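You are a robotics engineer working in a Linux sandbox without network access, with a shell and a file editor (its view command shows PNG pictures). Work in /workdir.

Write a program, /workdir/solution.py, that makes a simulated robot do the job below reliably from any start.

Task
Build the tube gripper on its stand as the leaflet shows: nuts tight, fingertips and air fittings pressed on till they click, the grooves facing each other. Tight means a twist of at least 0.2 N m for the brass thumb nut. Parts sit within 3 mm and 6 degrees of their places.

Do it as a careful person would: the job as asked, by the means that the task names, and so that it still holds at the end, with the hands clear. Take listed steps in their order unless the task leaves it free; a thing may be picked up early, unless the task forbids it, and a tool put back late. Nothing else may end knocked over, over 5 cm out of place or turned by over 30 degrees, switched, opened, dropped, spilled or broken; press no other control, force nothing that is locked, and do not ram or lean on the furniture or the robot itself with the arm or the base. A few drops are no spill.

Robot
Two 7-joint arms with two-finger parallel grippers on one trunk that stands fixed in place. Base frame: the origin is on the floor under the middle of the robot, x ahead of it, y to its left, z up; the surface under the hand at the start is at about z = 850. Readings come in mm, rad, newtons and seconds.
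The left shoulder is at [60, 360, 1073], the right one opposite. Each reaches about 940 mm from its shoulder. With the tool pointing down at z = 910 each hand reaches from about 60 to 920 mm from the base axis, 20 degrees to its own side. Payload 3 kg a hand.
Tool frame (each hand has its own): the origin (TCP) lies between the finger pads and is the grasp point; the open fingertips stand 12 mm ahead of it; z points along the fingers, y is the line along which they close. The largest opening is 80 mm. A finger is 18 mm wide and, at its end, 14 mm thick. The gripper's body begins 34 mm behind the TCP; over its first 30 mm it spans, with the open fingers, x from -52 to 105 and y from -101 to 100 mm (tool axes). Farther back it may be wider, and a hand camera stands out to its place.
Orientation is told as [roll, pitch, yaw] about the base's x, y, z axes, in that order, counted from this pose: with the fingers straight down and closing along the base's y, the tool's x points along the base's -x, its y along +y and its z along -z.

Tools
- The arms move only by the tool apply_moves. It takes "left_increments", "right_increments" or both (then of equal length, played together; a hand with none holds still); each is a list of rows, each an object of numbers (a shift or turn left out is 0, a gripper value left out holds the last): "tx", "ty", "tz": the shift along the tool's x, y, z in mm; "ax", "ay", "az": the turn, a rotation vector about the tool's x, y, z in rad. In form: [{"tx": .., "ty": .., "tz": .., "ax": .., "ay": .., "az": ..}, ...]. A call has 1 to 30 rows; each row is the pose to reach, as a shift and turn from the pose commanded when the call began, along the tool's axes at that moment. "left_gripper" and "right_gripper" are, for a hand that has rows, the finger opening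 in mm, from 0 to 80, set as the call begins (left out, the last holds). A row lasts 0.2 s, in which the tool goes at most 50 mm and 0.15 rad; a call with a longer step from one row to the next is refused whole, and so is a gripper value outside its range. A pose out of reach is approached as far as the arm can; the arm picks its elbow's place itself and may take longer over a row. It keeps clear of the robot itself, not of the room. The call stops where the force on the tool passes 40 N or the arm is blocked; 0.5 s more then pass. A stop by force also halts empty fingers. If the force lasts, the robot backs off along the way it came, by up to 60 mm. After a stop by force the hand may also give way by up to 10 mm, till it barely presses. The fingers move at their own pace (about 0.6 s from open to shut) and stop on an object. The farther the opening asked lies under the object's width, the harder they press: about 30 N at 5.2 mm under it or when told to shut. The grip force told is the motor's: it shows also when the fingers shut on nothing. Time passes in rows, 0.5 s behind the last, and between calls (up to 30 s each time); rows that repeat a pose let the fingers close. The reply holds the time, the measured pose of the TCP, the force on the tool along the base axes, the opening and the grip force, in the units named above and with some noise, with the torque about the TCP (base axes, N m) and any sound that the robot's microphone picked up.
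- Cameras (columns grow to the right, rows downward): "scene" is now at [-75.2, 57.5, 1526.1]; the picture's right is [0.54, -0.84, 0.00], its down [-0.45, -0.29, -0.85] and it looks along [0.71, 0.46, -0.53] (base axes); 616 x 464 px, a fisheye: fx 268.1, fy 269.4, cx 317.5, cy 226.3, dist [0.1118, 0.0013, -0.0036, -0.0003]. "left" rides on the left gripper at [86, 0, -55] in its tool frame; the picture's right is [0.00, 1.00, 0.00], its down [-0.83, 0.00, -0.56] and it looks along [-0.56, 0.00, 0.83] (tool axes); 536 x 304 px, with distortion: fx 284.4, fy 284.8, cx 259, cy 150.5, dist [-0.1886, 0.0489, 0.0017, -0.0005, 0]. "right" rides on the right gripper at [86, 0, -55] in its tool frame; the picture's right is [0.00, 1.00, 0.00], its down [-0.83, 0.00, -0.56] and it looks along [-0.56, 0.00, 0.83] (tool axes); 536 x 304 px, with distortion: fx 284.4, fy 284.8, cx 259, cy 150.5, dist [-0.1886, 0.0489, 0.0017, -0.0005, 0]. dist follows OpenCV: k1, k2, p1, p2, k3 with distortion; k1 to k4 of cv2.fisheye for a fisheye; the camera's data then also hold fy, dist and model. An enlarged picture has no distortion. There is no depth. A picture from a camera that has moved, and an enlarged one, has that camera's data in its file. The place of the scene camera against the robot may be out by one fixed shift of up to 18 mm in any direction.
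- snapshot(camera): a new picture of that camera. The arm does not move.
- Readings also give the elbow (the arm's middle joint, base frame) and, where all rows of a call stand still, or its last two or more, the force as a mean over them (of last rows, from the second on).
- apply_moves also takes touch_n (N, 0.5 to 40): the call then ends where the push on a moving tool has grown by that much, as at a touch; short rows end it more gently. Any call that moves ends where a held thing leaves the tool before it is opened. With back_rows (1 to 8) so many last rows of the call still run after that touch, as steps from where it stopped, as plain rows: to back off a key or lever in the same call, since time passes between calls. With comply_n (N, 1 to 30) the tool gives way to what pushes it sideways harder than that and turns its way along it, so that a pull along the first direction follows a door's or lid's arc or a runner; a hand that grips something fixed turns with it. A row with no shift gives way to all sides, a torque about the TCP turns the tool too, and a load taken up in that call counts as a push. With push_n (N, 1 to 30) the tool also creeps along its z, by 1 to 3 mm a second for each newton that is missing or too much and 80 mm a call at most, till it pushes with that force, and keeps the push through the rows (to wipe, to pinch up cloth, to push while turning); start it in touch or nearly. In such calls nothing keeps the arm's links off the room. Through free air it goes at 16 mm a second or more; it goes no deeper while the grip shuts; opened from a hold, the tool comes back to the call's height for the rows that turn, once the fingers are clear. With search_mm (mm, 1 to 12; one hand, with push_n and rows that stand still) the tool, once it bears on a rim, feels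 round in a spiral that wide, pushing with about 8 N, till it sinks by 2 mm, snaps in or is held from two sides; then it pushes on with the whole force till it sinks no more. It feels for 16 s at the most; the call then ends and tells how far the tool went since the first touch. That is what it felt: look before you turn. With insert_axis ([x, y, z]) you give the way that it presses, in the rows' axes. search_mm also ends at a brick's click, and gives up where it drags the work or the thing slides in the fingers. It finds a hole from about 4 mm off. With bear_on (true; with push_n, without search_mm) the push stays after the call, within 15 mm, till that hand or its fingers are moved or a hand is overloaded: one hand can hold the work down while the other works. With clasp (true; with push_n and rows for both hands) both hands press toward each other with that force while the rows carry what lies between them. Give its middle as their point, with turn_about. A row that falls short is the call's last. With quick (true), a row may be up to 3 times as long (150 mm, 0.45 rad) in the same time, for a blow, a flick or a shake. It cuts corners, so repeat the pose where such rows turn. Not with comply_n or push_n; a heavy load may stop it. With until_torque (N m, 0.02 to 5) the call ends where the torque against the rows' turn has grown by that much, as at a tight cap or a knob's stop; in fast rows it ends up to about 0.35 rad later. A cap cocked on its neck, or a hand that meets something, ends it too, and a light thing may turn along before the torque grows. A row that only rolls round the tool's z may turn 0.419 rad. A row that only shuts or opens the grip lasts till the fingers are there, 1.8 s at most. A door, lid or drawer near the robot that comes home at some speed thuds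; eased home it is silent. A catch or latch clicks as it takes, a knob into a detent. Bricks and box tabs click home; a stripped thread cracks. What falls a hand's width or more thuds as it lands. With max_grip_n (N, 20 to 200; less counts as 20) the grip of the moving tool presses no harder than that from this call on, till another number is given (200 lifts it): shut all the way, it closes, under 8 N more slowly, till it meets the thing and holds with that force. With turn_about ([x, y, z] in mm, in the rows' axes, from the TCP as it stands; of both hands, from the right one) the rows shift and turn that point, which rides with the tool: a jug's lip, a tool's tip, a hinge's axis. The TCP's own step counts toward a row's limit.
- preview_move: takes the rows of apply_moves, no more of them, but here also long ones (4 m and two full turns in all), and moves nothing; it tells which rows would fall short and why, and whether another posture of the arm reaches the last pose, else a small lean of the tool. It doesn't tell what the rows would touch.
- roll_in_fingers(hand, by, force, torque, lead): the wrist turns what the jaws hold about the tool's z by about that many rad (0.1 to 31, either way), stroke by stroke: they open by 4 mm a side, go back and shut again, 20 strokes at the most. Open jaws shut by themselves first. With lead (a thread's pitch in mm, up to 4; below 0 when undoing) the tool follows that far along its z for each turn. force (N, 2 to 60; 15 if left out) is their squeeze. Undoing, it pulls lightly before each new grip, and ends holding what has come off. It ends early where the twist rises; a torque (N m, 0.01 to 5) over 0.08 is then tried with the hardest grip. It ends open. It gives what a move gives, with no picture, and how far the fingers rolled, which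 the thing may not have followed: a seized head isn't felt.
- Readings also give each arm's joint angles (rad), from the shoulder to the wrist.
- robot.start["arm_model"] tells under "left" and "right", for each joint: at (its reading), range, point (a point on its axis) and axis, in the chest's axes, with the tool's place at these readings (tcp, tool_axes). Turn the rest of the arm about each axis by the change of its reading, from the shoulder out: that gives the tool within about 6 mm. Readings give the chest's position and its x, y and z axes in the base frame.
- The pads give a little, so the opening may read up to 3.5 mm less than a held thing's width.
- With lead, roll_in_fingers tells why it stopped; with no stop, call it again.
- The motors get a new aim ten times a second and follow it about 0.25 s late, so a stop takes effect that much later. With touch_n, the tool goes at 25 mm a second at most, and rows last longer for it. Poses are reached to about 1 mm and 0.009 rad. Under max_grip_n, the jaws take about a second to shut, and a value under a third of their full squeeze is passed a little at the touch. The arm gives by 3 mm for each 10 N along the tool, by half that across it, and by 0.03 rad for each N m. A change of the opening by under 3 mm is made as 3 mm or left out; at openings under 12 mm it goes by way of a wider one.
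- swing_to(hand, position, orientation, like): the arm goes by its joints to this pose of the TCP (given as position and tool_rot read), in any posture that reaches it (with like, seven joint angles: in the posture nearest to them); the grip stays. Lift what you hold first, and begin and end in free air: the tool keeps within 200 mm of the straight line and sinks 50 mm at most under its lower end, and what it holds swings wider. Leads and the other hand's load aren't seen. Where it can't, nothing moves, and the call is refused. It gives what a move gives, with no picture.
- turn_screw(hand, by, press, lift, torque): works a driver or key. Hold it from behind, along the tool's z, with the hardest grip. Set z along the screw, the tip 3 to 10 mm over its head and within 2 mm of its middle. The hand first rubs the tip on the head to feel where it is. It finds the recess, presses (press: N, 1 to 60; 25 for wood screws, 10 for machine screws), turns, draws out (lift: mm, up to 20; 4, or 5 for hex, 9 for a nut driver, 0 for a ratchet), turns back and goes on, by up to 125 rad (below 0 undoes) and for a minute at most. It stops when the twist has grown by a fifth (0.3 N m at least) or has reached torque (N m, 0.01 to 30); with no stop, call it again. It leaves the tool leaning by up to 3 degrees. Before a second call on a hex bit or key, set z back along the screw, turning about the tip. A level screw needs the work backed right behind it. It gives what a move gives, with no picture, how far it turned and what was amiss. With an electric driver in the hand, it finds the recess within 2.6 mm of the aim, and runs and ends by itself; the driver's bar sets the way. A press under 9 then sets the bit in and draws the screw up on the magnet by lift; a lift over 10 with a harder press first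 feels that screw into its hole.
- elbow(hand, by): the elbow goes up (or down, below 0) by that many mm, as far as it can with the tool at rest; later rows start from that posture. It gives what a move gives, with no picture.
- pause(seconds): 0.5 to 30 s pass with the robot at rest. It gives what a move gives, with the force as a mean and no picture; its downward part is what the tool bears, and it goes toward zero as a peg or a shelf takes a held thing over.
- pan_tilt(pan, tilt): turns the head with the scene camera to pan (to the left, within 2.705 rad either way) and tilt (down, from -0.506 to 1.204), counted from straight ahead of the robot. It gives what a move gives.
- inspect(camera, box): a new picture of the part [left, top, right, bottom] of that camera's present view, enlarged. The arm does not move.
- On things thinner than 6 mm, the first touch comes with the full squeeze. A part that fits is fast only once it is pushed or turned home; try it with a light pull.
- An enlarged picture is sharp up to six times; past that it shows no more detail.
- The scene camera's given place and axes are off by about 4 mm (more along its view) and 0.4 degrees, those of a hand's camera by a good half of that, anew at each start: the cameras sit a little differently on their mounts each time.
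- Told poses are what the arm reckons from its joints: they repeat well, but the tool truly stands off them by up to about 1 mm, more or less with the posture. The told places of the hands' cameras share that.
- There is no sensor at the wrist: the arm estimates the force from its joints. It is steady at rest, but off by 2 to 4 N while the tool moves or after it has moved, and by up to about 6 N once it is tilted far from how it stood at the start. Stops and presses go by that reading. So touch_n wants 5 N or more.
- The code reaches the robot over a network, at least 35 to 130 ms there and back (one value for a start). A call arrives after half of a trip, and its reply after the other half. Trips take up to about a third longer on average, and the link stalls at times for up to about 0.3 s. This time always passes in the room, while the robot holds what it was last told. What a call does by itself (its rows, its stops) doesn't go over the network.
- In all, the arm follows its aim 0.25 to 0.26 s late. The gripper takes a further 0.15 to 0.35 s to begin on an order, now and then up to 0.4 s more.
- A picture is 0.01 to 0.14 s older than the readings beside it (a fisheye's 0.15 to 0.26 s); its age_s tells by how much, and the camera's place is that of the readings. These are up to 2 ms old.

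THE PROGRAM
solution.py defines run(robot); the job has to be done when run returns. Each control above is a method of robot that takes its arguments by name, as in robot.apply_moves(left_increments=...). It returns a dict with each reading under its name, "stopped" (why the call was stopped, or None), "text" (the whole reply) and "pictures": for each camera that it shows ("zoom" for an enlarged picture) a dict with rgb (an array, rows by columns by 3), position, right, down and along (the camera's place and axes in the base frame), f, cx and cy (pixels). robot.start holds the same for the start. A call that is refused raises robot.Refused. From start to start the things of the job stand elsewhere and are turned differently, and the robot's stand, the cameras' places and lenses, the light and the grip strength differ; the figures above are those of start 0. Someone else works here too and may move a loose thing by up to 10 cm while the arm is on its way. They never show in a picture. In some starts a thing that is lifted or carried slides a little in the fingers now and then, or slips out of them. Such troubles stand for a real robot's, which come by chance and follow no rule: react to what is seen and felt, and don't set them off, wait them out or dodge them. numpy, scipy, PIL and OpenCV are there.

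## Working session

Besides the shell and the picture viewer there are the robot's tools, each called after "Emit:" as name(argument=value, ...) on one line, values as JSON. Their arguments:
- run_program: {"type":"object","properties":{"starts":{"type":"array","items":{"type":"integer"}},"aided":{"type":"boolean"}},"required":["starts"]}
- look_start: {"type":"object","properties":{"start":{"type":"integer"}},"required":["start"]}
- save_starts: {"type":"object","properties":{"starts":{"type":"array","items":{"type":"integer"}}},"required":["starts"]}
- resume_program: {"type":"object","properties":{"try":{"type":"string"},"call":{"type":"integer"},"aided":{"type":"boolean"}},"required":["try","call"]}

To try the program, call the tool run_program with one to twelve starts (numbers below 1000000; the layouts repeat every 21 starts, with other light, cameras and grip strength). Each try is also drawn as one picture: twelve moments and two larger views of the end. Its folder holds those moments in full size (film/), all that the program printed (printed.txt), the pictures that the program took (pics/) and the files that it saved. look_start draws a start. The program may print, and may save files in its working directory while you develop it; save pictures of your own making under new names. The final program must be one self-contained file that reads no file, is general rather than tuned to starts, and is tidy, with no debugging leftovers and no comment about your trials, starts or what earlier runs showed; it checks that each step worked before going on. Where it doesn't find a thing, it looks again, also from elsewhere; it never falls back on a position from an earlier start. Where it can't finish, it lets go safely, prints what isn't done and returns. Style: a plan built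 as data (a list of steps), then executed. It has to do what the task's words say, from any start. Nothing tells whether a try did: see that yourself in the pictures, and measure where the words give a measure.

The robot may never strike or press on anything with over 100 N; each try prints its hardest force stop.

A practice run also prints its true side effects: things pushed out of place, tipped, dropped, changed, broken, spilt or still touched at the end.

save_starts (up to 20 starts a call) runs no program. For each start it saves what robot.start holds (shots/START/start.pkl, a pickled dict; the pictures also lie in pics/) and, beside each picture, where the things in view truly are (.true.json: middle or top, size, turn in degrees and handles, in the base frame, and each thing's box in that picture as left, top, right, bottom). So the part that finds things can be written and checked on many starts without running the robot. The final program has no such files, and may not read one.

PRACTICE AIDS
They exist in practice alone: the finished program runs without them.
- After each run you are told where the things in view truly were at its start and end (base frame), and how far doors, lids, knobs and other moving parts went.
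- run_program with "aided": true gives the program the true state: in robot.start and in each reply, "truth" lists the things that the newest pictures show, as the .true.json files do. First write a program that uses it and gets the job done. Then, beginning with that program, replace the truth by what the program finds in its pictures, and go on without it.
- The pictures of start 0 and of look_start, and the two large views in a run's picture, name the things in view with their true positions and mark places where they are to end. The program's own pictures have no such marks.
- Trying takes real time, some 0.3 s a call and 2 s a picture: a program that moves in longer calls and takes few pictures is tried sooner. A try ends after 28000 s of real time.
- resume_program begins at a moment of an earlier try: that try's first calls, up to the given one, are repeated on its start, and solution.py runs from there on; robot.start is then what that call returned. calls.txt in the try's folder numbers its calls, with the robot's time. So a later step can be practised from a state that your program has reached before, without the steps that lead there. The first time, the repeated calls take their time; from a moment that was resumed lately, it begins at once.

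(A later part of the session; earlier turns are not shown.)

```bash
cd /workdir && cat src/10_geometry.py src/20_view.py src/25_stereo.py src/30_shape.py src/40_fit.py
```

```text
# ---------------------------------------------------------------- poses (4 x 4 matrices, mm)

DOWN = np.diag([-1.0, 1.0, -1.0])
X_AXIS, Y_AXIS, Z_AXIS = np.eye(3)


def frame(shift=(0, 0, 0), turn=(0, 0, 0)):
    """The pose with this shift and rotation vector; stacks of either give a stack of poses."""
    shift, turn = np.broadcast_arrays(np.asarray(shift, float), np.asarray(turn, float))
    pose = np.zeros(shift.shape[:-1] + (4, 4))
    pose[..., :3, :3] = Rotation.from_rotvec(turn.reshape(-1, 3).copy()).as_matrix().reshape(shift.shape[:-1] + (3, 3))
    pose[..., :3, 3] = shift
    pose[..., 3, 3] = 1
    return pose


def spin(axis, angle):
    return frame(turn=np.multiply.outer(angle, axis))


def from_axes(x, y, z, origin=(0, 0, 0)):
    u, _, vt = np.linalg.svd(np.column_stack([x, y, z]))
    pose = frame(origin)
    pose[:3, :3] = u @ vt
    return pose


def from_reading(position, angles):
    return from_axes(*(Rotation.from_euler("xyz", angles).as_matrix() @ DOWN).T, position)


def to_angles(pose):
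    return Rotation.from_matrix(pose[:3, :3] @ DOWN).as_euler("xyz")


def put(pose, points):
    """Points (n x 3, or one) carried by a pose or by each of a stack of poses."""
    points = np.asarray(points, float)
    origin = pose[..., None, :3, 3] if points.ndim > 1 else pose[..., :3, 3]
    return points @ np.swapaxes(pose[..., :3, :3], -1, -2) + origin


def turn_of(pose):
    turns = Rotation.from_matrix(pose[..., :3, :3].reshape(-1, 3, 3)).as_rotvec()
    return turns.reshape(pose.shape[:-2] + (3,))


def moved(pose, shift):
    """The pose shifted along the base axes."""
    return frame(shift) @ pose


def unit(vectors):
    vectors = np.asarray(vectors, float)
    return vectors / np.maximum(norm(vectors, axis=-1, keepdims=True), 1e-9)


def between(a, b, share):
    """The pose (or poses) that share of the way from a to b."""
    step = inv(a) @ b
    return a @ frame(np.multiply.outer(share, step[:3, 3]), np.multiply.outer(share, turn_of(step)))


def heading(vector):
    return np.arctan2(vector[1], vector[0])


def tipped_to(pose, own_axis, direction):
    """The pose turned about its origin, by the shortest way, till own_axis lies along direction."""
    axis = pose[:3, :3] @ own_axis
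    cross = np.cross(axis, direction)
    result = spin(unit(cross), np.arctan2(norm(cross), axis @ direction)) @ pose
    result[:3, 3] = pose[:3, 3]
    return result
# ---------------------------------------------------------------- pictures

class View:
    """A picture without distortion, its camera's pose, and the solids (the hand's own fingers) that hide part of it."""

    def __init__(self, picture, correction=np.eye(4), blinds=()):
        self.pose = from_axes(picture["right"], picture["down"], picture["along"], picture["position"]) @ correction
        self.focal, self.centre = picture["f"], np.array([picture["cx"], picture["cy"]])
        self.size = np.array(picture["rgb"].shape[1::-1])
        self.image = cv2.GaussianBlur(np.uint8(picture["rgb"]), (0, 0), 0.7)
        self.blinds = blinds

    @property
    def eye(self):
        return self.pose[:3, 3]

    def pixels(self, points):
        local = (points - self.eye) @ self.pose[:3, :3]
        return self.focal * local[..., :2] / np.maximum(local[..., 2:], 1) + self.centre

    def scale(self, points):
        """Pixels to the millimetre at these points."""
        return self.focal / np.maximum((points - self.eye) @ self.pose[:3, 2], 1)

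    def rays(self, pixels):
        return (pixels - self.centre) / self.focal @ self.pose[:3, :2].T + self.pose[:3, 2]

    def on_level(self, pixels, height):
        rays = self.rays(pixels)
        return self.eye + rays * ((height - self.eye[2]) / rays[..., 2])[..., None]

    def shows(self, points):
        pixels = self.pixels(points)
        return ((pixels > 4) & (pixels < self.size - 5)).all(-1) & ~hidden(points, self.eye, self.blinds)

    def colours(self, pixels):
        if not len(pixels):
            return np.zeros(pixels.shape[:-1] + (3,), np.float32)
        grid = pixels.astype(np.float32).reshape(len(pixels), -1, 2)
        found = cv2.remap(self.image, grid, None, cv2.INTER_LINEAR, borderMode=cv2.BORDER_REPLICATE)
        return np.float32(found).reshape(pixels.shape[:-1] + (3,))


def hull(corners):
    """The planes (outward normal, offset) of the convex solid round these corners."""
    planes = ConvexHull(corners).equations
    return planes[np.unique(planes.round(3), axis=0, return_index=True)[1]]


def hidden(points, eye, solids):
    """Which points the eye cannot see because one of the convex solids is in the way; both may be stacked."""
    result = np.zeros(points.shape[:-1], bool)
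    for planes in solids:
        here = points @ planes[:, :3].T + planes[:, 3] + 0.1
        there = (eye @ planes[:, :3].T + planes[:, 3] + 0.1)[..., None, :]
        cut = here / (here - there + 1e-9)
        enters = np.where(here > 0, np.where(there < 0, cut, 2), 0).max(-1)
        leaves = np.where((there > 0) & (here <= 0), cut, 1).min(-1)
        result |= enters < leaves
    return result


def coloured(rgb, name):
    """Which of these colours go by that name."""
    if not rgb.size:
        return np.zeros(rgb.shape[:-1], bool)
    hsv = cv2.cvtColor(np.float32(rgb).reshape(-1, 1, 3) / 255, cv2.COLOR_RGB2HSV).reshape(rgb.shape)
    low, high = COLOURS[name]
    return ((hsv >= low) & (hsv <= high)).all(-1)
def cloud_of(views, near, far):
    """Points and colours on the edges seen in the first view, by a sweep of planes from near to far through all views."""
    main, others = views[0], views[1:]
    corners = np.float32([(0, 0), (1, 0), (1, 1), (0, 1)]) * main.size

    def detail(view):
        tone = np.log(np.float32(view.image) + 25)
        return tone - cv2.GaussianBlur(tone, (0, 0), 2.5)

    def energy(image):
        return cv2.transform(image * image, np.ones((1, 3)))

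    own = detail(main)
    strength = cv2.blur(energy(own), (7, 7))
    rows, columns = np.nonzero(energy(own) > np.maximum(2e-3, 0.8 * strength))
    base = max(norm(view.eye - main.eye) for view in others)
    nearness = np.arange(1 / far, 1 / near, 0.6 / (base * main.focal))
    costs = np.zeros((len(nearness), len(rows)), np.float32)
    for view in others:
        other = detail(view)
        for cost, depth in zip(costs, 1 / nearness):
            warp = cv2.getPerspectiveTransform(np.float32(corners), np.float32(view.pixels(main.eye + depth * main.rays(corners))))
            seen = cv2.warpPerspective(other, warp, tuple(main.size), flags=cv2.INTER_LINEAR | cv2.WARP_INVERSE_MAP)
            cost += np.minimum(cv2.blur(energy(seen - own), (7, 7))[rows, columns] / (strength[rows, columns] + 4e-4), 1) / len(others)
    best, index = np.clip(costs.argmin(0), 1, len(nearness) - 2), np.arange(len(rows))
    before, at, after = (costs[best + step, index] for step in (-1, 0, 1))
    costs[np.clip(best + np.arange(-3, 4)[:, None], 0, len(nearness) - 1), index] = 1
    sure = (at < 0.2) & (at < 0.5 * costs.min(0) - 0.02) & (at < before) & (at < after)
    level = best + 0.5 * (before - after) / np.maximum(before - 2 * at + after, 1e-6)
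    points = main.eye + main.rays(np.column_stack([columns, rows])) / np.interp(level, np.arange(len(nearness)), nearness)[:, None]
    sure &= main.shows(points) & (points[:, 2] > TABLE - 10)
    for reach, least, among in ((5, 6, sure), (20, 30, points[:, 2] > TABLE + 80)):
        among = among & sure
        sure[among] = cKDTree(points[sure]).query_ball_point(points[among], reach / main.scale(points[among]), return_length=True) >= least
    return points[sure], main.image[rows[sure], columns[sure]]
# ---------------------------------------------------------------- shapes

class Shape:
    """A thing's edges, its colours and the convex solids that it is made of.

    An edge is sampled every step mm, as rows of: point, piece of edge, outward direction of a fillet, radius of a fillet or rod.
    """

    def __init__(self, step):
        self.step, self.edges = step, np.zeros((0, 10))
        self.paints, self.pieces, self.solids = [], [], []

    def mark(self, points, pieces, outward=(0, 0, 0), radius=0.0):
        rows = np.zeros((len(points), 10))
        rows[:, :3], rows[:, 3:6], rows[:, 6:9], rows[:, 9] = points, pieces, outward, radius
        self.edges = np.vstack([self.edges, rows])

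    def line(self, start, end, trim=0.6, outward=(0, 0, 0), radius=0.0):
        way = np.subtract(end, start)
        length = norm(way) - 2 * trim
        count = max(1, round(length / self.step))
        self.mark(start + np.outer(trim + length * (np.arange(count) + 0.5) / count, unit(way)), unit(way) * length / count, outward, radius)

    def ring(self, x, y, z, radius):
        spokes = circle(max(8, round(2 * np.pi * radius / self.step)))
        self.mark(radius * spokes + (x, y, z), np.cross(Z_AXIS, spokes) * 2 * np.pi * radius / len(spokes))

    def rim(self, outline, z, trim=0.6):
        for start, end in zip(outline, outline[1:] + outline[:1]):
            self.line((*start, z), (*end, z), trim)

    def solid(self, corners):
        self.pieces.append(np.array(corners, float))
        self.solids.append(hull(corners))

    def block(self, xs, ys, zs, fillet=0.0, corner=0.0, bottom=False):
        """A box whose upright edges are rounded by corner, and its top and bottom edges by fillet."""
        middle, half = np.mean([xs, ys, zs], 1), np.ptp([xs, ys, zs], 1) / 2
        for way, a, b in product(np.eye(3), (-1, 1), (-1, 1)):
            outward = a * np.roll(way, 1) + b * np.roll(way, 2)
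            radius, trim = (corner, fillet) if way[2] else (fillet, corner)
            if bottom or outward[2] >= 0:
                axis = middle + outward * (half - radius)
                self.line(axis - way * half, axis + way * half, trim + 0.5, unit(outward), radius)
        self.solid(middle + (half - 0.3 * np.array([corner, corner, fillet])) * list(product((-1, 1), repeat=3)))

    def rod(self, x, y, zs, radius, rims=(), colour=None):
        for end in rims:
            self.ring(x, y, zs[end], radius)
        for side in (-1, 1):
            self.line((x, y, zs[0]), (x, y, zs[1]), 0.2, radius=side * radius)
        self.solid(np.vstack([radius * circle(12) + (x, y, z) for z in zs]))
        if colour:
            self.paints.append((colour, radius * circle(12) + (x, y, np.mean(zs))))

    def joined(self, other, pose):
        """This shape with another set on it at that pose."""
        both, turn = Shape(self.step), pose[:3, :3].T
        both.edges, both.paints = self.edges, self.paints
        both.mark(put(pose, other.edges[:, :3]), other.edges[:, 3:6] @ turn, other.edges[:, 6:9] @ turn, other.edges[:, 9])
        both.pieces, both.solids = self.pieces + [put(pose, piece) for piece in other.pieces], self.solids + other.solids_at(pose)
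        return both

    def solids_at(self, pose):
        return [planes @ inv(pose) for planes in self.solids]

    @cached_property
    def corners(self):
        return np.vstack(self.pieces)

    @cached_property
    def points(self):
        """Points all over the boxes round its pieces."""
        return skin([np.column_stack([piece.min(0), piece.max(0)]) for piece in self.pieces], 7)

    @cached_property
    def middle(self):
        return (self.corners.min(0) + self.corners.max(0)) / 2

    @cached_property
    def radius(self):
        return norm(self.corners - self.middle, axis=1).max()

    def outline(self, eye):
        """The edge points as seen from the eye (or from each of a stack), the piece of edge at each, and which of them show."""
        axis, pieces, outward, radius = np.hsplit(self.edges, [3, 6, 9])
        across = np.cross(unit(pieces), eye[..., None, :] - axis)
        near = np.minimum(np.abs(radius) / np.maximum(norm(across, axis=-1, keepdims=True), 1e-6), 1)
        side = np.sign((across * outward).sum(-1, keepdims=True) + 1e-6 * radius)
        grazed = near * unit(np.cross(across, pieces)) + side * np.sqrt(1 - near ** 2) * unit(across)
        on_fillet = (grazed * outward).sum(-1, keepdims=True) >= 0.707 * norm(outward, axis=1, keepdims=True)
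        points = axis + np.abs(radius) * np.where(on_fillet, grazed, outward)
        return points, pieces, ~hidden(points, eye, self.solids)


def skin(boxes, spacing):
    """Points all over the faces of these boxes."""
    points = []
    for box in np.array(boxes, float):
        grid = np.array(list(product(*(np.linspace(low, high, int((high - low) / spacing) + 2) for low, high in box))))
        points.append(grid[(np.isclose(grid, box[:, 0]) | np.isclose(grid, box[:, 1])).any(1)])
    return np.vstack(points)


def circle(count):
    angles = np.arange(count) * 2 * np.pi / count
    return np.column_stack([np.cos(angles), np.sin(angles), np.zeros(count)])
# ---------------------------------------------------------------- finding a shape's pose in pictures

FINE = (2, 1.3, 0.9, 0.6, 0.5, 0.4)  # reaches for a pose that is nearly known


@dataclass
class Fit:
    pose: np.ndarray
    share: float
    score: float
    colour: float

    @property
    def hue(self):
        """A factor for the right colours, which highlights may hide in part."""
        return min(1, self.colour / 0.5)

    @property
    def sure(self):
        return self.share > 0.55


def edge_matches(shape, pose, view, reach):
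    """For each edge point in sight: the point, its sideways direction, how far off (mm) the picture's edge lies, how sure that is, and its length."""
    points, pieces, shown = shape.outline(put(inv(pose), view.eye))
    points, pieces = put(pose, points[shown]), pieces[shown] @ pose[:3, :3].T
    shown = view.shows(points)
    points, pieces = points[shown], pieces[shown]
    pixels, scale = view.pixels(points), view.scale(points)
    run = view.pixels(points + pieces / 2) - view.pixels(points - pieces / 2)
    ahead = unit(run)
    across = ahead[:, ::-1] * (-1, 1)
    steps = np.arange(-reach - 1, reach + 1.1, 0.5)
    grid = pixels[:, None, None] + steps[:, None, None] * across[:, None, None] + np.array([[-1.5], [0], [1.5]]) * ahead[:, None, None]
    strips = np.sqrt(view.colours(grid) + 15) * 22
    profile = strips.mean(2)
    slope = norm(profile[:, 2:] - profile[:, :-2], axis=-1)
    slope = np.maximum(slope - norm(strips[:, 1:-1, 2] - strips[:, 1:-1, 0], axis=-1) * 0.4, 0)
    peaks = (slope[:, 1:-1] >= slope[:, :-2]) & (slope[:, 1:-1] > slope[:, 2:])
    merit = peaks * slope[:, 1:-1] / (slope[:, 1:-1] + 12) * np.exp(-(steps[2:-2] / reach) ** 2 * 1.4)
    best, index = merit.argmax(1) + 1, np.arange(len(points))
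    before, at, after = (slope[index, best + step] for step in (-1, 0, 1))
    offset = steps[1:-1][best] + np.clip(0.25 * (before - after) / np.minimum(before - 2 * at + after, -1e-6), -0.3, 0.3)
    depthward = -(across * (pixels - view.centre)).sum(1) / view.focal
    sideways = np.column_stack([across, depthward]) @ view.pose[:3, :3].T
    sure = np.clip((at - 1.5) / 4, 0, 1) * (merit.max(1) > 0)
    return points, sideways, offset / scale, sure, norm(run, axis=1) / scale, scale


def refine(shape, pose, views, slack=(8, 8, 8, 0.3, 0.3, 0.3), reaches=(3, 2, 1.3, 0.9, 0.6, 0.5), axes=np.eye(3), play=0.01):
    """The fit in which the shape's edges lie on those in the views.

    slack: how far the given pose may be off, in mm and rad along and about the axes; reaches: how far (mm) each round looks for edges;
    play: how far (mm) each view may be shifted against the others.
    """
    stiffness = np.diag(1 / np.square([*slack, *[play] * 3 * len(views)]))
    change = np.zeros(len(stiffness))
    shifts = change[6:].reshape(-1, 3)
    for reach in reaches:
        pivot = put(pose, shape.middle)
        found = [edge_matches(shape, own, view, float(np.clip(round(reach * view.scale(pivot)), 2, 30)))
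                 for own, view in zip(moved(pose, shifts), views)]
        points, sideways, offset, sure, length, scale = map(np.concatenate, zip(*found))
        jacobian = np.hstack([sideways @ axes, np.cross(points - pivot, sideways) @ axes, block_diag(*(matches[1] for matches in found))])
        spread = np.maximum(0.3 * reach, 0.6 / scale)
        step = np.zeros_like(change)
        for _ in range(4):
            weight = 0.1 * sure * length / (spread ** 2 + (offset - jacobian @ step) ** 2)
            step = np.linalg.solve((jacobian.T * weight) @ jacobian + stiffness, (jacobian.T * weight) @ offset - stiffness @ change)
        change += step
        pose = frame(pivot + axes @ step[:3], axes @ step[3:6]) @ moved(pose, -pivot)
    return Fit(pose, *evidence(shape, moved(pose, shifts), views))


def evidence(shape, poses, views):
    """How well each view bears its pose out: the share of edge found, the found less the missing length (mm), and the share of right colours."""
    found = [edge_matches(shape, pose, view, 4.0) for pose, view in zip(poses, views)]
    _, _, offset, sure, length, scale = map(np.concatenate, zip(*found))
    support = sure * np.exp(-(offset / (0.25 + 0.8 / scale)) ** 2)
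    right = [np.zeros(0)]
    for (pose, view), (name, spots) in product(zip(poses, views), shape.paints):
        spots = put(pose, spots[~hidden(spots, put(inv(pose), view.eye), shape.solids)])
        right.append(coloured(view.colours(view.pixels(spots[view.shows(spots)])), name))
    right = np.concatenate(right)
    return support @ length / max(length.sum(), 22 * len(views)), (support - 0.4) @ length / len(views), (right.sum() + 0.5) / (len(right) + 0.5)


def likely_poses(shape, poses, view, span, count):
    """Those of the poses whose outlines match the view best when each may slide by up to span on its level."""
    poses = poses.copy()
    middle = put(poses, shape.middle).mean(0)
    grain = shape.radius / 24
    zoom, shift = 1 / (grain * view.scale(middle)), int(span / grain) + 1
    half = 40 + shift
    origin = view.pixels(middle) - half / zoom
    image = cv2.GaussianBlur(np.sqrt(np.float32(view.image) + 15) * 22, (0, 0), 0.45 / zoom)
    image = cv2.warpAffine(image, np.column_stack([zoom * np.eye(2), -zoom * origin]), (2 * half, 2 * half), borderMode=cv2.BORDER_REPLICATE)
    slopes = np.stack([cv2.Sobel(image, -1, 1, 0), cv2.Sobel(image, -1, 0, 1)], -1) / 8
    whole = np.square(slopes).sum((2, 3)) + 1e-6
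    maps = []
    for across in circle(24)[:12, :2]:
        part = np.square(slopes @ across).sum(2)
        answer = np.float32((part / whole) ** 5 * part / (part + 6))
        answer = cv2.GaussianBlur(cv2.dilate(answer, np.ones((2, 2))), (0, 0), 0.9)
        maps.append(answer - 0.6 * cv2.blur(answer, (15, 15)) - 0.15)
    windows = sliding_window_view(np.float32(maps), (2 * shift + 1,) * 2, axis=(1, 2))
    scores = []
    for some in np.array_split(poses, len(poses) // 100 + 1):
        points, pieces, shown = shape.outline(put(inv(some), view.eye))
        pixels = view.pixels(put(some, points))
        runs = view.pixels(put(some, points + pieces)) - pixels
        bins = np.round(np.arctan2(runs[..., 0], -runs[..., 1]) * 12 / np.pi).astype(int) % 12
        cells = np.clip(np.round((pixels - origin) * zoom).astype(int) - shift, 0, windows.shape[1] - 1)
        for pose, seen, length, way, cell in zip(some, shown, np.float32(norm(runs, axis=-1)), bins, cells):
            table = np.tensordot(length[seen], windows[way[seen], cell[seen, 1], cell[seen, 0]], 1)
            scores.append(table.max())
            slide = np.array(np.unravel_index(table.argmax(), table.shape))[::-1] - shift
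            centre = put(pose, shape.middle)
            pose[:3, 3] += view.on_level(view.pixels(centre) + slide / zoom, centre[2]) - centre
    return poses[np.argsort(scores)[::-1][:count]]


def best_fit(shape, guesses, views, **options):
    """The best of the fits that start from these guesses."""
    return max((refine(shape, guess, views, **options) for guess in guesses), key=lambda fit: fit.score * fit.hue)


def nudged(shape, pose, shifts=(), turns=()):
    """The pose, and the poses got by each of these shifts and turns about the shape's middle, either way."""
    pivot = put(pose, shape.middle)
    steps = [frame(pivot + side * np.array(shift)) for shift in shifts for side in (-1, 1)]
    steps += [frame(pivot, side * np.array(turn)) for turn in turns for side in (-1, 1)]
    return [pose] + [step @ moved(pose, -pivot) for step in steps]
```

```bash
cd /workdir && cat src/50_chain.py src/55_arm.py src/60_terrain.py
```

```text
# ---------------------------------------------------------------- arm kinematics

class Chain:
    """One arm's joints, from the model that the robot tells at the start."""

    REST = np.array([0.0, 0.1, 0.0, 2.0, 0.0, 1.1, 0.0])
    PULL = np.array([0.3, 0.0, 1.0, 0.0, 0.15, 0.0, 0.0])
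    BENT_ELBOW, BENT_WRIST = 0.62, -0.3

    def __init__(self, model, chest):
        self.at = np.array(model["at"])
        self.low, self.high = np.array(model["range"]).T
        self.low[[3, 5]] = self.BENT_ELBOW, self.BENT_WRIST
        self.points = put(chest, model["point"])
        self.axes = unit(model["axis"]) @ chest[:3, :3].T
        self.tool = chest @ from_axes(*model["tool_axes"], model["tcp"])
        self.shoulder = self.points[0]
        self.crosses = np.cross(np.eye(3), self.axes[:, None])

    def forward(self, angles):
        """Tool poses, joint points and joint axes for a stack of joint angles."""
        carry = np.tile(np.eye(4), (len(angles), 1, 1))
        points, axes = [], []
        for joint, cross in enumerate(self.crosses):
            points.append(put(carry, self.points[joint]))
            axes.append(carry[:, :3, :3] @ self.axes[joint])
            change = (angles[:, joint] - self.at[joint])[:, None, None]
            step = np.tile(np.eye(4), (len(angles), 1, 1))
            step[:, :3, :3] += np.sin(change) * cross + (1 - np.cos(change)) * (cross @ cross)
            step[:, :3, 3] = self.points[joint] - step[:, :3, :3] @ self.points[joint]
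            carry = carry @ step
        return carry @ self.tool, np.stack(points, 1), np.stack(axes, 1)

    def wrist(self, angles):
        """Points along the wrist and the forearm, which bulges to one side, for a stack of joint angles."""
        _, points, axes = self.forward(angles)
        along = [points[:, 5] + share * (points[:, 3] - points[:, 5]) for share in (0, 0.3, 0.6)]
        return np.stack(along + [point - 70 * axes[:, 5] for point in along[:2]], 1)

    def solve(self, targets):
        """Elbow-up joint angles for a stack of tool poses, and their room to the joint limits (< 0: out of reach)."""
        angles = np.tile(self.REST, (len(targets), 1))
        away = targets[:, :3, 3] - self.shoulder
        angles[:, 0] = np.arctan2(away[:, 1], away[:, 0]) * self.axes[0, 2]
        for _ in range(24):
            tools, points, axes = self.forward(angles)
            twist = np.swapaxes(tools[:, :3, :3], 1, 2) @ targets[:, :3, :3]
            twist = np.arctan2(twist[:, 1, 0] - twist[:, 0, 1], twist[:, 0, 0] + twist[:, 1, 1])
            angles[:, 6] += twist * np.sign((axes[:, 6] * tools[:, :3, 2]).sum(1))
            error = np.hstack([(targets - tools)[:, :3, 3] / 300, np.cross(tools[:, :3, 2], targets[:, :3, 2])])
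            jacobian = np.concatenate([np.cross(axes, tools[:, None, :3, 3] - points) / 300, axes], 2)
            pull = 0.4 * self.PULL * (self.REST - angles)
            gram = np.swapaxes(jacobian, 1, 2) @ jacobian + 1e-3 * np.eye(6)
            rest = error - (pull[:, None] @ jacobian)[:, 0]
            step = pull + (jacobian @ np.linalg.solve(gram, rest[..., None]))[..., 0]
            angles += step / np.maximum(1, np.abs(step).max(1, keepdims=True) / 0.4)
            angles[:, :6] = np.clip(angles[:, :6], self.low[:6], self.high[:6])
        middle = (self.low[6] + self.high[6]) / 2
        angles[:, 6] = (angles[:, 6] - middle + np.pi) % (2 * np.pi) - np.pi + middle
        room = np.minimum(angles - self.low, self.high - angles).min(1)
        return angles, np.where(norm(error, axis=1) < 0.008, room, -1.0)
# ---------------------------------------------------------------- one arm with its hand and camera

class Arm:
    def __init__(self, robot, side):
        start = robot.start
        self.robot, self.side, self.reading = robot, side, start
        self.chain = Chain(start["arm_model"][side], from_axes(*start["chest axes"], start["chest position"]))
        self.lens = start["pictures"][side]
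        self.offset, self.correction = np.zeros(3), np.eye(4)
        self.clicked, self.misses = False, []  # in the present step: whether a click was heard, and the poses at which something failed
        self.home = from_reading((420, np.sign(self.chain.shoulder[1]) * 470, 1200), (0, 0, 0))

    @property
    def pose(self):
        return from_reading(self.offset + self.reading[self.side + "_position"], self.reading[self.side + "_tool_rot"])

    @property
    def gap(self):
        return self.reading[self.side + "_finger_gap"]

    @property
    def joints(self):
        return np.array(self.reading[self.side + "_joint angles"])

    @property
    def push(self):
        """The force with which the hand bears down."""
        return self.reading[self.side + "_wrist_force"][2]

    @property
    def holding(self):
        return self.gap > 4 and self.reading[self.side + "_grasp_force"] > 10

    def at(self, pose, within):
        """Whether the hand is within so many mm of the pose, and turned to match."""
        miss = inv(self.pose) @ pose
        return norm(miss[:3, 3]) < within and norm(turn_of(miss)) < within / 50

    def rows(self, steps, jaws=None, **options):
        """Play one call of steps, each a pose in the tool's present frame; tells why it was stopped, if it was."""
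        rows = [dict(zip(("tx", "ty", "tz", "ax", "ay", "az"), [*step[:3, 3].tolist(), *turn_of(step).tolist()])) for step in steps]
        if jaws is not None:
            options[self.side + "_gripper"] = float(np.clip(jaws, 0, 80))
        self.reading = self.robot.apply_moves(**{self.side + "_increments": rows}, **options)
        self.clicked |= any(sound in self.reading["text"].partition("heard:")[2] for sound in ("snap", "click"))
        return self.reading["stopped"]

    def follow(self, poses, stride=40, **options):
        """Go through the poses along straight lines, stride mm a row."""
        route = [self.pose]
        for pose in poses:
            step = inv(route[-1]) @ pose
            count = int(max(norm(step[:3, 3]) / stride, norm(turn_of(step)) / 0.13)) + 1
            route.extend(between(route[-1], pose, np.arange(1, count + 1) / count))
        route = np.array(route + route[-1:])
        for first in range(0, len(route) - 1, 22):
            stopped = self.rows(inv(route[first]) @ route[first + 1:first + 23], **options)
            if stopped:
                return stopped

    def settle(self, pose):
        """Go to a pose near by, and make up for what the arm falls short of it."""
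        for _ in range(3):
            if self.follow([pose], 15) or self.at(pose, 0.3):
                break

    def lift(self, height):
        self.follow([moved(self.pose, height * Z_AXIS)], 15)

    def jaws(self, gap):
        self.rows([np.eye(4)] * 3, gap)

    def roll(self, angle, pace=0.38, **options):
        """Turn the hand about its own axis, by pace a row."""
        count = int(abs(angle) / pace) + 1
        return self.rows(spin(Z_AXIS, angle * np.arange(1, count + 1) / count), **options)

    def go_home(self):
        """Swing to the home pose by the joints, which also brings them back to their easiest posture."""
        like = self.chain.solve(self.home[None])[0][0]
        if np.abs(self.joints - like).max() > 0.4 or not self.at(self.home, 10):
            self.robot.swing_to(hand=self.side, position=self.home[:3, 3].tolist(), orientation=to_angles(self.home).tolist(), like=like.tolist())
            self.reading = self.robot.pause(seconds=0.5)
            say('swung', self.side, self.joints)  # dev

    def picture(self, middle, zoom):
        """An enlarged picture of the camera's view about that pixel."""
        size = np.array(self.lens["rgb"].shape[1::-1])
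        half = size / 2 / np.clip(zoom, 1, 6)
        middle = np.clip(middle, half, size - half)
        box = np.concatenate([middle - half, middle + half]).round().astype(int).tolist()
        picture = self.robot.inspect(camera=self.side, box=box)["pictures"]["zoom"]
        self.offset = self.offset + picture["position"] - put(self.pose, CAMERA[:3, 3])
        return View(picture, self.correction, pads_shape(self.gap).solids_at(self.pose))

    def look(self, point, radius):
        """An enlarged picture of what lies within radius of the point."""
        local = put(inv(self.pose @ CAMERA @ self.correction), point)
        flat = local[:2] / local[2]
        bend = 1 + self.lens["dist"][0] * (flat @ flat) + self.lens["dist"][1] * (flat @ flat) ** 2
        middle = self.lens["f"] * bend * flat + (self.lens["cx"], self.lens["cy"])
        return self.picture(middle, self.lens["rgb"].shape[0] / 2 / (self.lens["f"] * radius / local[2]))

    def calibrate(self):
        """Find how the camera sits on its mount from where it sees the hand's own pads; tells whether it saw them well."""
        self.correction = np.eye(4)
        self.jaws(80)
        views = [self.look(put(self.pose, (0, side * 45, 1)), 16) for side in (-1, 1)]
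        for view in views:
            view.pose, view.blinds = CAMERA, ()
        pads = pads_shape(self.gap)
        guesses = [frame(CAMERA[:3, :3] @ (right, down, 0)) for right, down in product((-3, 0, 3), repeat=2)]
        fit = best_fit(pads, guesses, views, slack=(3, 3, 3, 0.003, 0.003, 0.003))
        say('calibrate', fit.share)  # dev
        if fit.sure:
            self.correction = inv(fit.pose @ CAMERA) @ CAMERA
        return fit.sure
# ---------------------------------------------------------------- what is in the hand's way

SPARE = 10.0  # by how much the jaws open wider than the part
FINGER = skin([((-9, 9), (0, 14 + SPARE / 2), (-6, 12)), ((-10.5, 10.5), (0, 25 + SPARE / 2), (-34, -15))], 6.5)
FINGERS = np.vstack([FINGER, FINGER * (1, -1, 1)])
SPREAD = np.repeat([Y_AXIS, -Y_AXIS], len(FINGER), 0) / 2
HAND = skin([((-19, 19), (-101, 101), (-60, -34)), ((-25, 25), (-101, 101), (-105, -62)), ((-52, -28), (-15, 15), (-83, -47)),
             ((76, 96), (-15, 15), (-84, -51)), ((96, 110), (-15, 15), (-84, -66)), ((30, 76), (-15, 15), (-100, -73)),
             ((-44, 44), (-44, 44), (-190, -110))], 19)
NOTHING = np.zeros((0, 3))
TIGHT, ROOMY, WIDE = 1.5, 5.0, 20.0  # clearances in mm


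class Terrain:
    """Heights over the bench: the known shapes are the ground, and seen points stand for everything else."""

    CELL, CORNER, SIZE = 1.5, np.array([200, -800]), np.array([600, 1200])

    def __init__(self):
        self.points, self.colours = NOTHING, NOTHING
        self.build([])

    def cells(self, points):
        cells = np.clip((points[..., :2] - self.CORNER) / self.CELL + 0.5, 0, self.SIZE - 1).astype(int)
        return cells[..., 0], cells[..., 1]

    def spread(self, heights, margin):
        size = 2 * round(margin / self.CELL) + 1
        return cv2.dilate(heights, cv2.getStructuringElement(cv2.MORPH_ELLIPSE if 3 < size < 20 else cv2.MORPH_RECT, (size, size)))

    def build(self, things):
        """Make the ground from pairs of shape and pose."""
        self.ground, self.maps = np.full(self.SIZE, TABLE, np.float32), {}
        pieces = [put(pose, piece) for shape, pose in things for piece in shape.pieces]
        for corners in sorted(pieces, key=lambda corners: corners[:, 2].max()):
            outline = cv2.convexHull(np.int32((corners[:, 1::-1] - self.CORNER[::-1]) / self.CELL * 16))
            cv2.fillConvexPoly(self.ground, outline, float(corners[:, 2].max()), shift=4)

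    def forget(self, which):
        self.points, self.colours, self.maps = self.points[~which], self.colours[~which], {}

    def add(self, points, colours):
        inside = ((points[:, :2] > self.CORNER) & (points[:, :2] < self.CORNER + self.CELL * self.SIZE)).all(1)
        self.points, self.colours, self.maps = np.vstack([self.points, points[inside]]), np.vstack([self.colours, colours[inside]]), {}

    def rises(self):
        """How high each point stands over the ground about it."""
        return self.points[:, 2] - self.spread(self.ground, 4.5)[self.cells(self.points)]

    def loose(self):
        """Which of the points are neither on the ground nor on the gripper that is being built."""
        rises = self.rises()
        return rises > np.where(self.points[:, 2] - rises > BOARD + 25, 100, 5)

    def heights(self, margin=0):
        """The highest thing within the margin of each cell; gaps between seen edges count as filled."""
        if not self.maps:
            points = self.points[self.loose()]
            seen = np.full(self.SIZE, TABLE, np.float32)
            np.maximum.at(seen, self.cells(points), points[:, 2])
            tall = np.where(seen > TABLE + 66, seen, np.float32(TABLE))
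            filled = [-self.spread(-self.spread(layer, gap), gap) for layer, gap in ((seen, 7), (tall, 30))]
            self.maps[0] = np.maximum(self.ground, self.spread(np.maximum(*filled), 1.5))
        if margin not in self.maps:
            self.maps[margin] = self.spread(self.maps[0], margin)
        return self.maps[margin]

    def above(self, points, margin):
        """How far the lowest of each set of points is above all that lies within the margin."""
        return (points[..., 2] - self.heights(margin)[self.cells(points)]).min(-1, initial=np.inf)

    def headroom(self, tools, widths, margin, load=NOTHING):
        """How far the hand, open for parts of these widths, could sink from each pose and still keep the margin."""
        result = np.zeros(len(tools))
        for first in range(0, len(tools), 200):
            some = slice(first, first + 200)
            poses, fingers = tools[some], FINGERS + np.broadcast_to(widths, len(tools))[some, None, None] * SPREAD
            groups = (fingers, margin), (load, margin), (HAND, margin + 7)
            result[some] = np.min([self.above(put(poses, points), room) - room / 2 for points, room in groups], 0)
        return result

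    def under(self, point, height):
        """The point at that height over the ground under this one."""
        return np.append(point[:2], self.ground[self.cells(point)] + height)

    def levels(self, spot, radius):
        """The heights of the ground about the spot, the widest first."""
        heights, counts = np.unique(self.ground[self.cells(spot + np.vstack([circle(8) * radius, circle(8) * radius / 3]))], return_counts=True)
        return heights[np.argsort(-counts)[:3]]

    def candidates(self, kind, among):
        """Spots where some of those seen points have the colour and the height of that kind of part."""
        rises = self.rises()
        points = self.points[among & (rises > kind.heights[0]) & (rises < kind.heights[1]) & coloured(self.colours, kind.colour)]
        points = points[np.unique(np.round(points / 2.5), axis=0, return_index=True)[1]]
        spots, radius = [], kind.shape.radius
        while len(points):
            counts = cKDTree(points[:, :2]).query_ball_point(points[:, :2], radius, return_length=True)
            if counts.max() < radius / 6:
                break
            group = norm(points[:, :2] - points[counts.argmax(), :2], axis=1) <= radius
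            spots.append(np.percentile(points[group], (3, 97), axis=0).mean(0))
            points = points[~group]
        return spots

    def ways_out(self, corners, length, goal):
        """Shifts along the ground for a thing with these corners: first those that take it into the open and towards the goal."""
        ways = circle(16)
        cells = self.cells(corners + length * ways[:, None, None] * np.array([0.2, 0.5, 1])[:, None, None])
        steps = [np.clip(np.abs(self.heights(margin)[cells] - corners[:, 2].min()) - 2, 0, 6) for margin in (0, 0, ROOMY, WIDE)]
        return length * ways[np.argsort(np.mean(steps, (0, 2, 3)) - 0.4 * ways @ unit(goal - corners.mean(0)))]

    def free_spots(self, near, radius):
        """Level places with room round them, the best first."""
        heights = self.heights()
        level = self.spread(heights, 1.5) + self.spread(-heights, 1.5) < 1
        room = cv2.distanceTransform(np.uint8(level & (heights < BOARD + 1)), cv2.DIST_L2, 5) * self.CELL
        spots = near + np.array(list(product(range(-30, 300, 10), range(-300, 301, 10), [0])))
        spots[:, 2], room = heights[self.cells(spots)], room[self.cells(spots)]
        cost = norm(spots[:, :2] - near[:2], axis=1) / 100 + np.maximum(radius + 50 - room, 0) / 8 + np.where(room > radius + 10, 0, np.inf)
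        while np.isfinite(cost.min()):
            spot = spots[cost.argmin()]
            yield spot
            cost[norm(spots - spot, axis=1) < 110] = np.inf
```

```bash
cd /workdir && cat src/62_kinds.py src/64_planner.py
```

```text
# ---------------------------------------------------------------- the kinds of part

def round_the_clock(count):
    return spin(Z_AXIS, np.arange(count) * 2 * np.pi / count)


def with_up(direction):
    """A turn that makes this direction of a part point up."""
    return tipped_to(np.eye(4), unit(direction), Z_AXIS) if unit(direction)[2] > -0.999 else spin(Y_AXIS, np.pi)


def depth_in(points, solids):
    """How deep each point lies in the solids; below 0 outside."""
    return np.max([-(points @ planes[:, :3].T + planes[:, 3]).max(-1) for planes in solids], 0)


@dataclass
class Pinch:
    """A way to hold a part: closing along that direction through that point, which lies at one of the spots (x, z) of the pads."""
    point: tuple
    closing: np.ndarray
    width: float
    drawback: float = 0
    spots: tuple = ((0, 2), (0, 6), (0, 9), (-4, 5), (4, 5), (-4, 9), (4, 9))


@dataclass
class Kind:
    name: str
    shape: Shape
    colour: str  # of its most telling edges
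    heights: tuple  # between which most of those stand above the ground
    pinches: tuple = ()
    rests: tuple = (Z_AXIS,)  # its directions that may point up when it is put down
    tilt: float = 0  # let go at this tilt, it still settles on such a rest
    lean: float = 0.02  # the most that the hand may lean when it sets the part in its place
    entry: float = 0  # how far it goes onto or into its place
    proud: float = 0  # how far short of its place it stops till it is made fast
    round: bool = False

    @cached_property
    def turns(self):
        """The ways in which it may be found lying."""
        if len(self.rests) == 1 and not self.round:
            return round_the_clock(72)
        if self.round:
            ups = [(np.sin(angle), 0, np.cos(angle)) for angle in np.radians(np.arange(0, 181, 15))]
        else:
            ups = [up for up in product((-1, -0.41, 0, 0.41, 1), repeat=3) if np.abs(up).max() == 1 and (0 in up or np.abs(up).min() == 1)]
        return np.concatenate([round_the_clock(36) @ with_up(up) for up in ups])

    @cached_property
    def grasps(self):
        """The hand's poses on the part, the widths there, and their drawbacks."""
        grasps = []
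        for pinch in self.pinches:
            hand = np.vstack([FINGERS + (pinch.width + 4) * SPREAD, HAND[norm(HAND, axis=1) < 2 * self.shape.radius + 15]])
            for (x, z), side in product(pinch.spots, (1,) if self.round and not pinch.closing[2] else (1, -1)):
                y, across = side * pinch.closing, np.roll(pinch.closing, 1)
                turns = from_axes(across, y, np.cross(across, y), pinch.point) @ spin(Y_AXIS, np.radians(np.arange(0, 360, 5)))
                tools = turns @ frame((-x, 0, -z))
                free = [depth_in(put(tool, hand), self.shape.solids).max() < -1.2 for tool in tools]
                grasps += [(tool, pinch.width, pinch.drawback + (x / 8) ** 2 + ((z - 2) / 10) ** 2) for tool in tools[free]]
        return tuple(map(np.array, zip(*grasps)))

    def alike(self, pose):
        """The poses that look the same as this one."""
        if not self.round:
            return pose[None]
        return pose @ spin(Z_AXIS, heading(pose[2, :2]) if abs(pose[2, 2]) < 0.995 else 0) @ round_the_clock(24)

    def resting(self, turns, spot):
        """The part in these turns, with its middle over the spot and its lowest corner on it."""
        poses = turns.copy()
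        poses[..., :3, 3] += spot - put(turns, self.shape.middle)
        poses[..., 2, 3] += spot[2] - put(poses, self.shape.corners)[..., 2].min(-1)
        return poses

    def top(self, pose):
        """The point over the middle of the part at that pose, level with its highest corner."""
        return np.append(put(pose, self.shape.middle)[:2], put(pose, self.shape.corners)[:, 2].max())

    def behind(self, pose, way):
        """The point from which fingertips can push the part at that pose along the way."""
        middle = put(pose, self.shape.middle)
        spots = middle - 0.2 * (self.top(pose) - middle) - np.outer(np.arange(self.shape.radius + 20), unit(way))
        return spots[depth_in(put(inv(pose), spots), self.shape.solids) > -19][-1]

    def recognise(self, views, spot, span, floors, thorough):
        """The best fit of the part, lying on one of the floors within span of the spot; if not thorough, only on its rests."""
        shape = self.shape
        turns = self.turns if thorough else np.concatenate([round_the_clock(24) @ with_up(up) for up in self.rests])
        poses = [self.resting(turns, np.append(spot[:2], floor)) for floor in floors]
        guesses = np.concatenate([likely_poses(shape, some, views[0], span, 10 if thorough else 2) for some in poses])
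        options = dict(reaches=np.array([2.5, 1.8, 1.2, 0.8, 0.6]) * max(1, shape.radius / 30), play=0.4 + shape.radius / 100)
        fit = best_fit(shape, guesses, views, **options)
        if thorough:
            own = fit.pose[:3, :3].T
            fit = best_fit(shape, nudged(shape, fit.pose, 1.5 * own, [*0.15 * own, *np.pi * own]), views, **options)
        return fit


BOARD_SHAPE = board_shape()
STAND = Kind("service stand", stand_shape(), "dark", (10, 32))
BODY = Kind("gripper body", body_shape(), "metal", (30, 70), [Pinch((0, 16, 32), Y_AXIS, 42.5)], entry=13.5)
FINGER_KIND = Kind("finger", finger_shape(), "metal", (7, 58),
                   [Pinch((5, 0, 30), Y_AXIS, 18), Pinch((5, 0, 33), X_AXIS, 10, 0.5), Pinch((10, 0, 10), Y_AXIS, 18, 4, ((0, 9),))],
                   (Z_AXIS, Y_AXIS, -Y_AXIS), tilt=0.18, entry=20.2)
NUT = Kind("thumb nut", nut_shape(), "yellow", (8, 19), [Pinch((0, 0, 12), Y_AXIS, 25.2), Pinch((0, 0, 9), Y_AXIS, 25.2, 1)],
           (Z_AXIS, X_AXIS), tilt=0.35, entry=11.2, proud=6.3, round=True)
TIP = Kind("fingertip", tip_shape(), "orange", (8, 26),
           [Pinch((0, 0, 13), Y_AXIS, 20), Pinch((0, 0, 12), X_AXIS, 19.2, 0.8), Pinch((2, 0, 11), Z_AXIS, 22, 0.5)],
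           (*np.eye(3), -X_AXIS, -Y_AXIS), tilt=0.35, entry=12, proud=4.5)
BY_THE_EDGE = (0, 9), (-7, 9), (7, 9)  # spots of the pads for a rod that lies close to something
FITTING = Kind("air fitting", fitting_shape(), "blue", (3, 30),
               [Pinch((0, 0, 18), Y_AXIS, 14), Pinch((0, 0, 20.5), Y_AXIS, 14, 0.3), Pinch((0, 0, 12), Y_AXIS, 14, 2, BY_THE_EDGE),
                Pinch((0, 0, 14), Z_AXIS, 28, 3, BY_THE_EDGE), Pinch((0, 0, 4), Y_AXIS, 8, 4, BY_THE_EDGE)],
               (X_AXIS, Z_AXIS), lean=1.3, entry=10, proud=3, round=True)
SENSOR = Kind("jaw sensor", sensor_shape(), "yellow", (5, 47),
              [Pinch((0, 0, 32), Y_AXIS, 13.7), Pinch((0, 0, 14), Y_AXIS, 12, 2, BY_THE_EDGE), Pinch((0, 0, 21.5), Z_AXIS, 43, 3, BY_THE_EDGE)],
              (Z_AXIS, X_AXIS), lean=1.3, entry=15, round=True)
# ---------------------------------------------------------------- choosing hands, grasps and ways

STEEPEST = 1.0  # the most that a hand ever leans, rad
REGRASP = 4.0  # the drawback of putting a part down on the way


@dataclass
class Move:
    """An arm takes the part at source with that grasp and width, and brings it to target: its place if final, else a rest."""
    arm: Arm
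    source: np.ndarray
    grasp: np.ndarray
    width: float
    target: np.ndarray
    final: bool


def strain(arm, tools, terrain):
    """How awkward each of these poses is for the arm: more so if it is like one that failed, and infinitely if it cannot be reached."""
    keys = np.round(np.hstack([tools[:, :3, 3] / 12, tools[:, :3, 1:3].reshape(-1, 6) * 14]))
    _, distinct, same = np.unique(keys, axis=0, return_index=True, return_inverse=True)
    angles, room = arm.chain.solve(tools[distinct])
    room = np.minimum(room, (np.minimum(angles - arm.chain.low, arm.chain.high - angles)[:, [3, 5, 6]] - (0.08, 0.35, 0.15)).min(1))
    possible = (room > 0.05) & (terrain.above(arm.chain.wrist(angles), 45) > 62)
    doubt = sum(2 * np.exp(-np.square((tools - miss)[:, :3] / (0.5, 0.5, 0.5, 80)).sum((1, 2))) for miss in arm.misses)
    twist = 2 * np.maximum(np.abs(angles[:, 4]) - 1.2, 0) + 0.1 * np.abs(angles[:, 6])
    return np.where(possible, 5 * np.maximum(0.35 - room, 0) + twist, np.inf)[same] + doubt


def hand_costs(arms, terrain, kind, poses, lean, skew):
    """The drawback of each arm holding the part at each pose with each grasp; lean and skew limit the slope of the hand and its jaws."""
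    grasps, widths, _ = kind.grasps
    slant = np.arccos(np.clip(-poses[:, 2, :3] @ grasps[:, :3, 2].T, -1, 1))
    slope = np.abs(poses[:, 2, :3] @ grasps[:, :3, 1].T)
    pose, grasp = np.nonzero((slant < lean) & (slope < skew))
    free = terrain.headroom(poses[pose] @ grasps[grasp], widths[grasp], TIGHT) > 0
    pose, grasp = pose[free], grasp[free]
    tools = poses[pose] @ grasps[grasp]
    cramped = np.clip(-terrain.headroom(tools, widths[grasp], ROOMY) / 4, 0, 1.5)
    costs = np.full((len(arms),) + slant.shape, np.inf, np.float32)
    for cost, arm in zip(costs, arms):
        if len(tools):
            cost[pose, grasp] = strain(arm, tools, terrain) + cramped + slant[pose, grasp] ** 2 + 3 * slope[pose, grasp]
    return costs


def take_costs(arms, terrain, kind, pose):
    return hand_costs(arms, terrain, kind, kind.alike(pose), STEEPEST, 0.5)


def seat_costs(arms, terrain, kind, place):
    return hand_costs(arms, terrain, kind, moved(kind.alike(place), kind.proud * Z_AXIS), kind.lean, 0.05)


def rests_at(kind, spot):
    """The part's ways to rest on the spot: for each, the poses that look like it and the poses from which it settles into it."""
    for up in kind.rests:
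        upright = kind.round and abs(up[2]) > 0.5
        tilts = frame(turn=[side * kind.tilt * axis for axis in np.eye(3) for side in (-1, 1) if abs(axis @ up) < 0.5])[:4 * (kind.tilt > 0)]
        for turn in round_the_clock(1 if upright else 8) @ with_up(up):
            turns = kind.alike(turn)[::2 if upright else 12]
            yield kind.resting(turns, spot), kind.resting((turns[:, None] @ tilts).reshape(-1, 4, 4), spot)


def choose_move(arms, terrain, kind, pose, place, spots, early):
    """The first move of the easiest way to bring the part to its place, by way of rests on one of the spots if need be, or if it is early."""
    sources, places = kind.alike(pose), kind.alike(place)
    takes = take_costs(arms, terrain, kind, pose)
    seats = seat_costs(arms, terrain, kind, place)
    own, direct = kind.grasps[2], seats + (np.inf if early else 0)
    targets, onward = places, direct
    while (takes.min(1) + onward.min(1) + own).min() > (REGRASP + 2 if targets is places else 100):
        spot = next(spots, None)
        if spot is None or np.isinf(takes.min()):
            return None
        rests = list(rests_at(kind, spot))
        targets = np.concatenate([places] + [poses for rest in rests for poses in rest])
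        state = np.concatenate([np.full(len(poses), index) for index, rest in enumerate(rests) for poses in rest])
        tilted = np.concatenate([np.full(len(poses), index == 1) for rest in rests for index, poses in enumerate(rest)])
        costs = hand_costs(arms, terrain, kind, targets[len(places):], STEEPEST, 0.05)
        onward = direct
        for _ in range(4):
            value = np.full(len(rests), np.inf)
            np.minimum.at(value, state[~tilted], (costs[:, ~tilted] + (np.minimum(onward.min(1), seats.min(1)) + own)[:, None]).min((0, 2)))
            onward = np.concatenate([direct, costs + np.float32(value[state] + REGRASP + 0.3 * tilted)[:, None]], 1)
    total = takes.min(1) + onward.min(1) + own
    arm, grasp = np.unravel_index(total.argmin(), total.shape)
    target = onward[arm, :, grasp].argmin()
    return Move(arms[arm], sources[takes[arm, :, grasp].argmin()], kind.grasps[0][grasp], kind.grasps[1][grasp], targets[target], target < len(places))


def crossing(start, end, winding):
    """Poses from start to end, with the hand's lean and its turn about the vertical each changing evenly."""
    level = [tipped_to(pose, Z_AXIS, -Z_AXIS) for pose in (start, end)]
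    leans = [turn_of(pose @ inv(flat)) for pose, flat in zip((start, end), level)]
    turn = turn_of(level[1] @ inv(level[0]))[2]
    turn -= winding * 2 * np.pi * np.sign(turn)
    count = int(max(norm(end[:3, 3] - start[:3, 3]) / 20, np.hypot(turn, norm(leans[1] - leans[0])) / 0.12)) + 2
    poses = frame(turn=np.linspace(*leans, count)) @ spin(Z_AXIS, np.linspace(0, turn, count)) @ level[0]
    poses[:, :3, 3] = np.linspace(start[:3, 3], end[:3, 3], count)
    return poses


def find_route(arm, terrain, start, end, load):
    """The poses by which the hand gets from above start to above end, clear of all things; None if the arm cannot follow them."""
    ramp = -30.0 * np.maximum(np.abs(np.arange(-12, 13)) - 1, 0)
    stretched = arm.chain.solve(start[None])[1][0] < 0
    for margin, winding in product((WIDE, ROOMY), (0, 1)):
        poses = crossing(start, end, winding)
        lowest = put(poses, np.vstack([HAND, FINGERS, load]))[..., 2].min(1)
        room = np.minimum(terrain.headroom(poses, 80, margin, load), lowest - BOARD - 35)
        room = np.minimum(room, terrain.above(arm.chain.wrist(arm.chain.solve(poses)[0]), 45) - 70)
        needed = ndimage.grey_dilation(poses[:, 2, 3] - np.minimum(room, 0), structure=ramp, mode="nearest")
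        poses[:, 2, 3] = np.minimum(np.maximum.accumulate(needed), np.maximum.accumulate(needed[::-1])[::-1])
        angles, room = arm.chain.solve(poses)
        excused = stretched & (norm(poses[:, :3, 3] - start[:3, 3], axis=1) < 80)
        if (excused | (room >= 0)).all() and np.abs(np.diff(angles, axis=0)).max() < 0.6:
            return poses


def leaning(pitches):
    """Turns of the hand all round the clock at each of these pitches, and the pitch of each."""
    turns = round_the_clock(24) @ spin(Y_AXIS, np.array(pitches))[:, None] @ from_reading((0, 0, 0), (0, 0, 0))
    return turns.reshape(-1, 4, 4), np.repeat(pitches, 24)


def choose_touch(arms, terrain, spot, axis, way):
    """The arm and the pose of its hand that put the fingertips on the spot, astride the axis, and can go on along the way; None if none can."""
    tools, pitches = leaning((0, 0.2, -0.2, 0.35, -0.35, 0.5, -0.5))
    tools[:, :3, 3] = spot - 12 * tools[:, :3, 2] + 9 * np.sign(tools[:, 2:3, 0].round(2)) * tools[:, :3, 0]
    tight, roomy = (np.minimum(*(terrain.headroom(poses, 0, margin) for poses in (tools, moved(tools, way)))) for margin in (0, ROOMY))
    own = np.where(tight > 0, np.clip(-roomy / 4, 0, 1.5), np.inf) + 2 * np.abs(pitches) + 4 * np.abs(tools[:, :3, 1] @ axis)
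    costs = np.array([own + strain(arm, tools, terrain) + norm(arm.pose - tools, axis=(1, 2)) / 300 for arm in arms])
    arm, tool = np.unravel_index(costs.argmin(), costs.shape)
    if np.isfinite(costs.min()):
        return arms[arm], tools[tool]


def viewpoints(arm, terrain, spot, radius, distance, margin):
    """Two poses from which the arm's camera sees the spot from well apart; None if it has no such poses."""
    tools, pitches = leaning((0.3, 0.1, -0.1, -0.35))
    along = (tools @ CAMERA)[:, :3, 2]
    tools[:, :3, 3] = spot - distance * along - (tools @ CAMERA)[:, :3, 3]
    rays = spot - np.arange(1.2 * radius, distance, 4)[:, None] * along[:, None]
    cost = strain(arm, tools, terrain) + np.where(terrain.headroom(tools, 80, margin) > 0, 0, np.inf)
    cost += 3 * (terrain.above(rays, ROOMY) < 0) + np.abs(pitches - 0.1)
    pairs = cost + 1.5 * cost[:, None] + 6 * np.maximum(0.9 - np.arccos(np.clip(along @ along.T, -1, 1)), 0)
    if pairs.min() < 14:
        return tools[list(np.unravel_index(pairs.argmin(), pairs.shape))]
```

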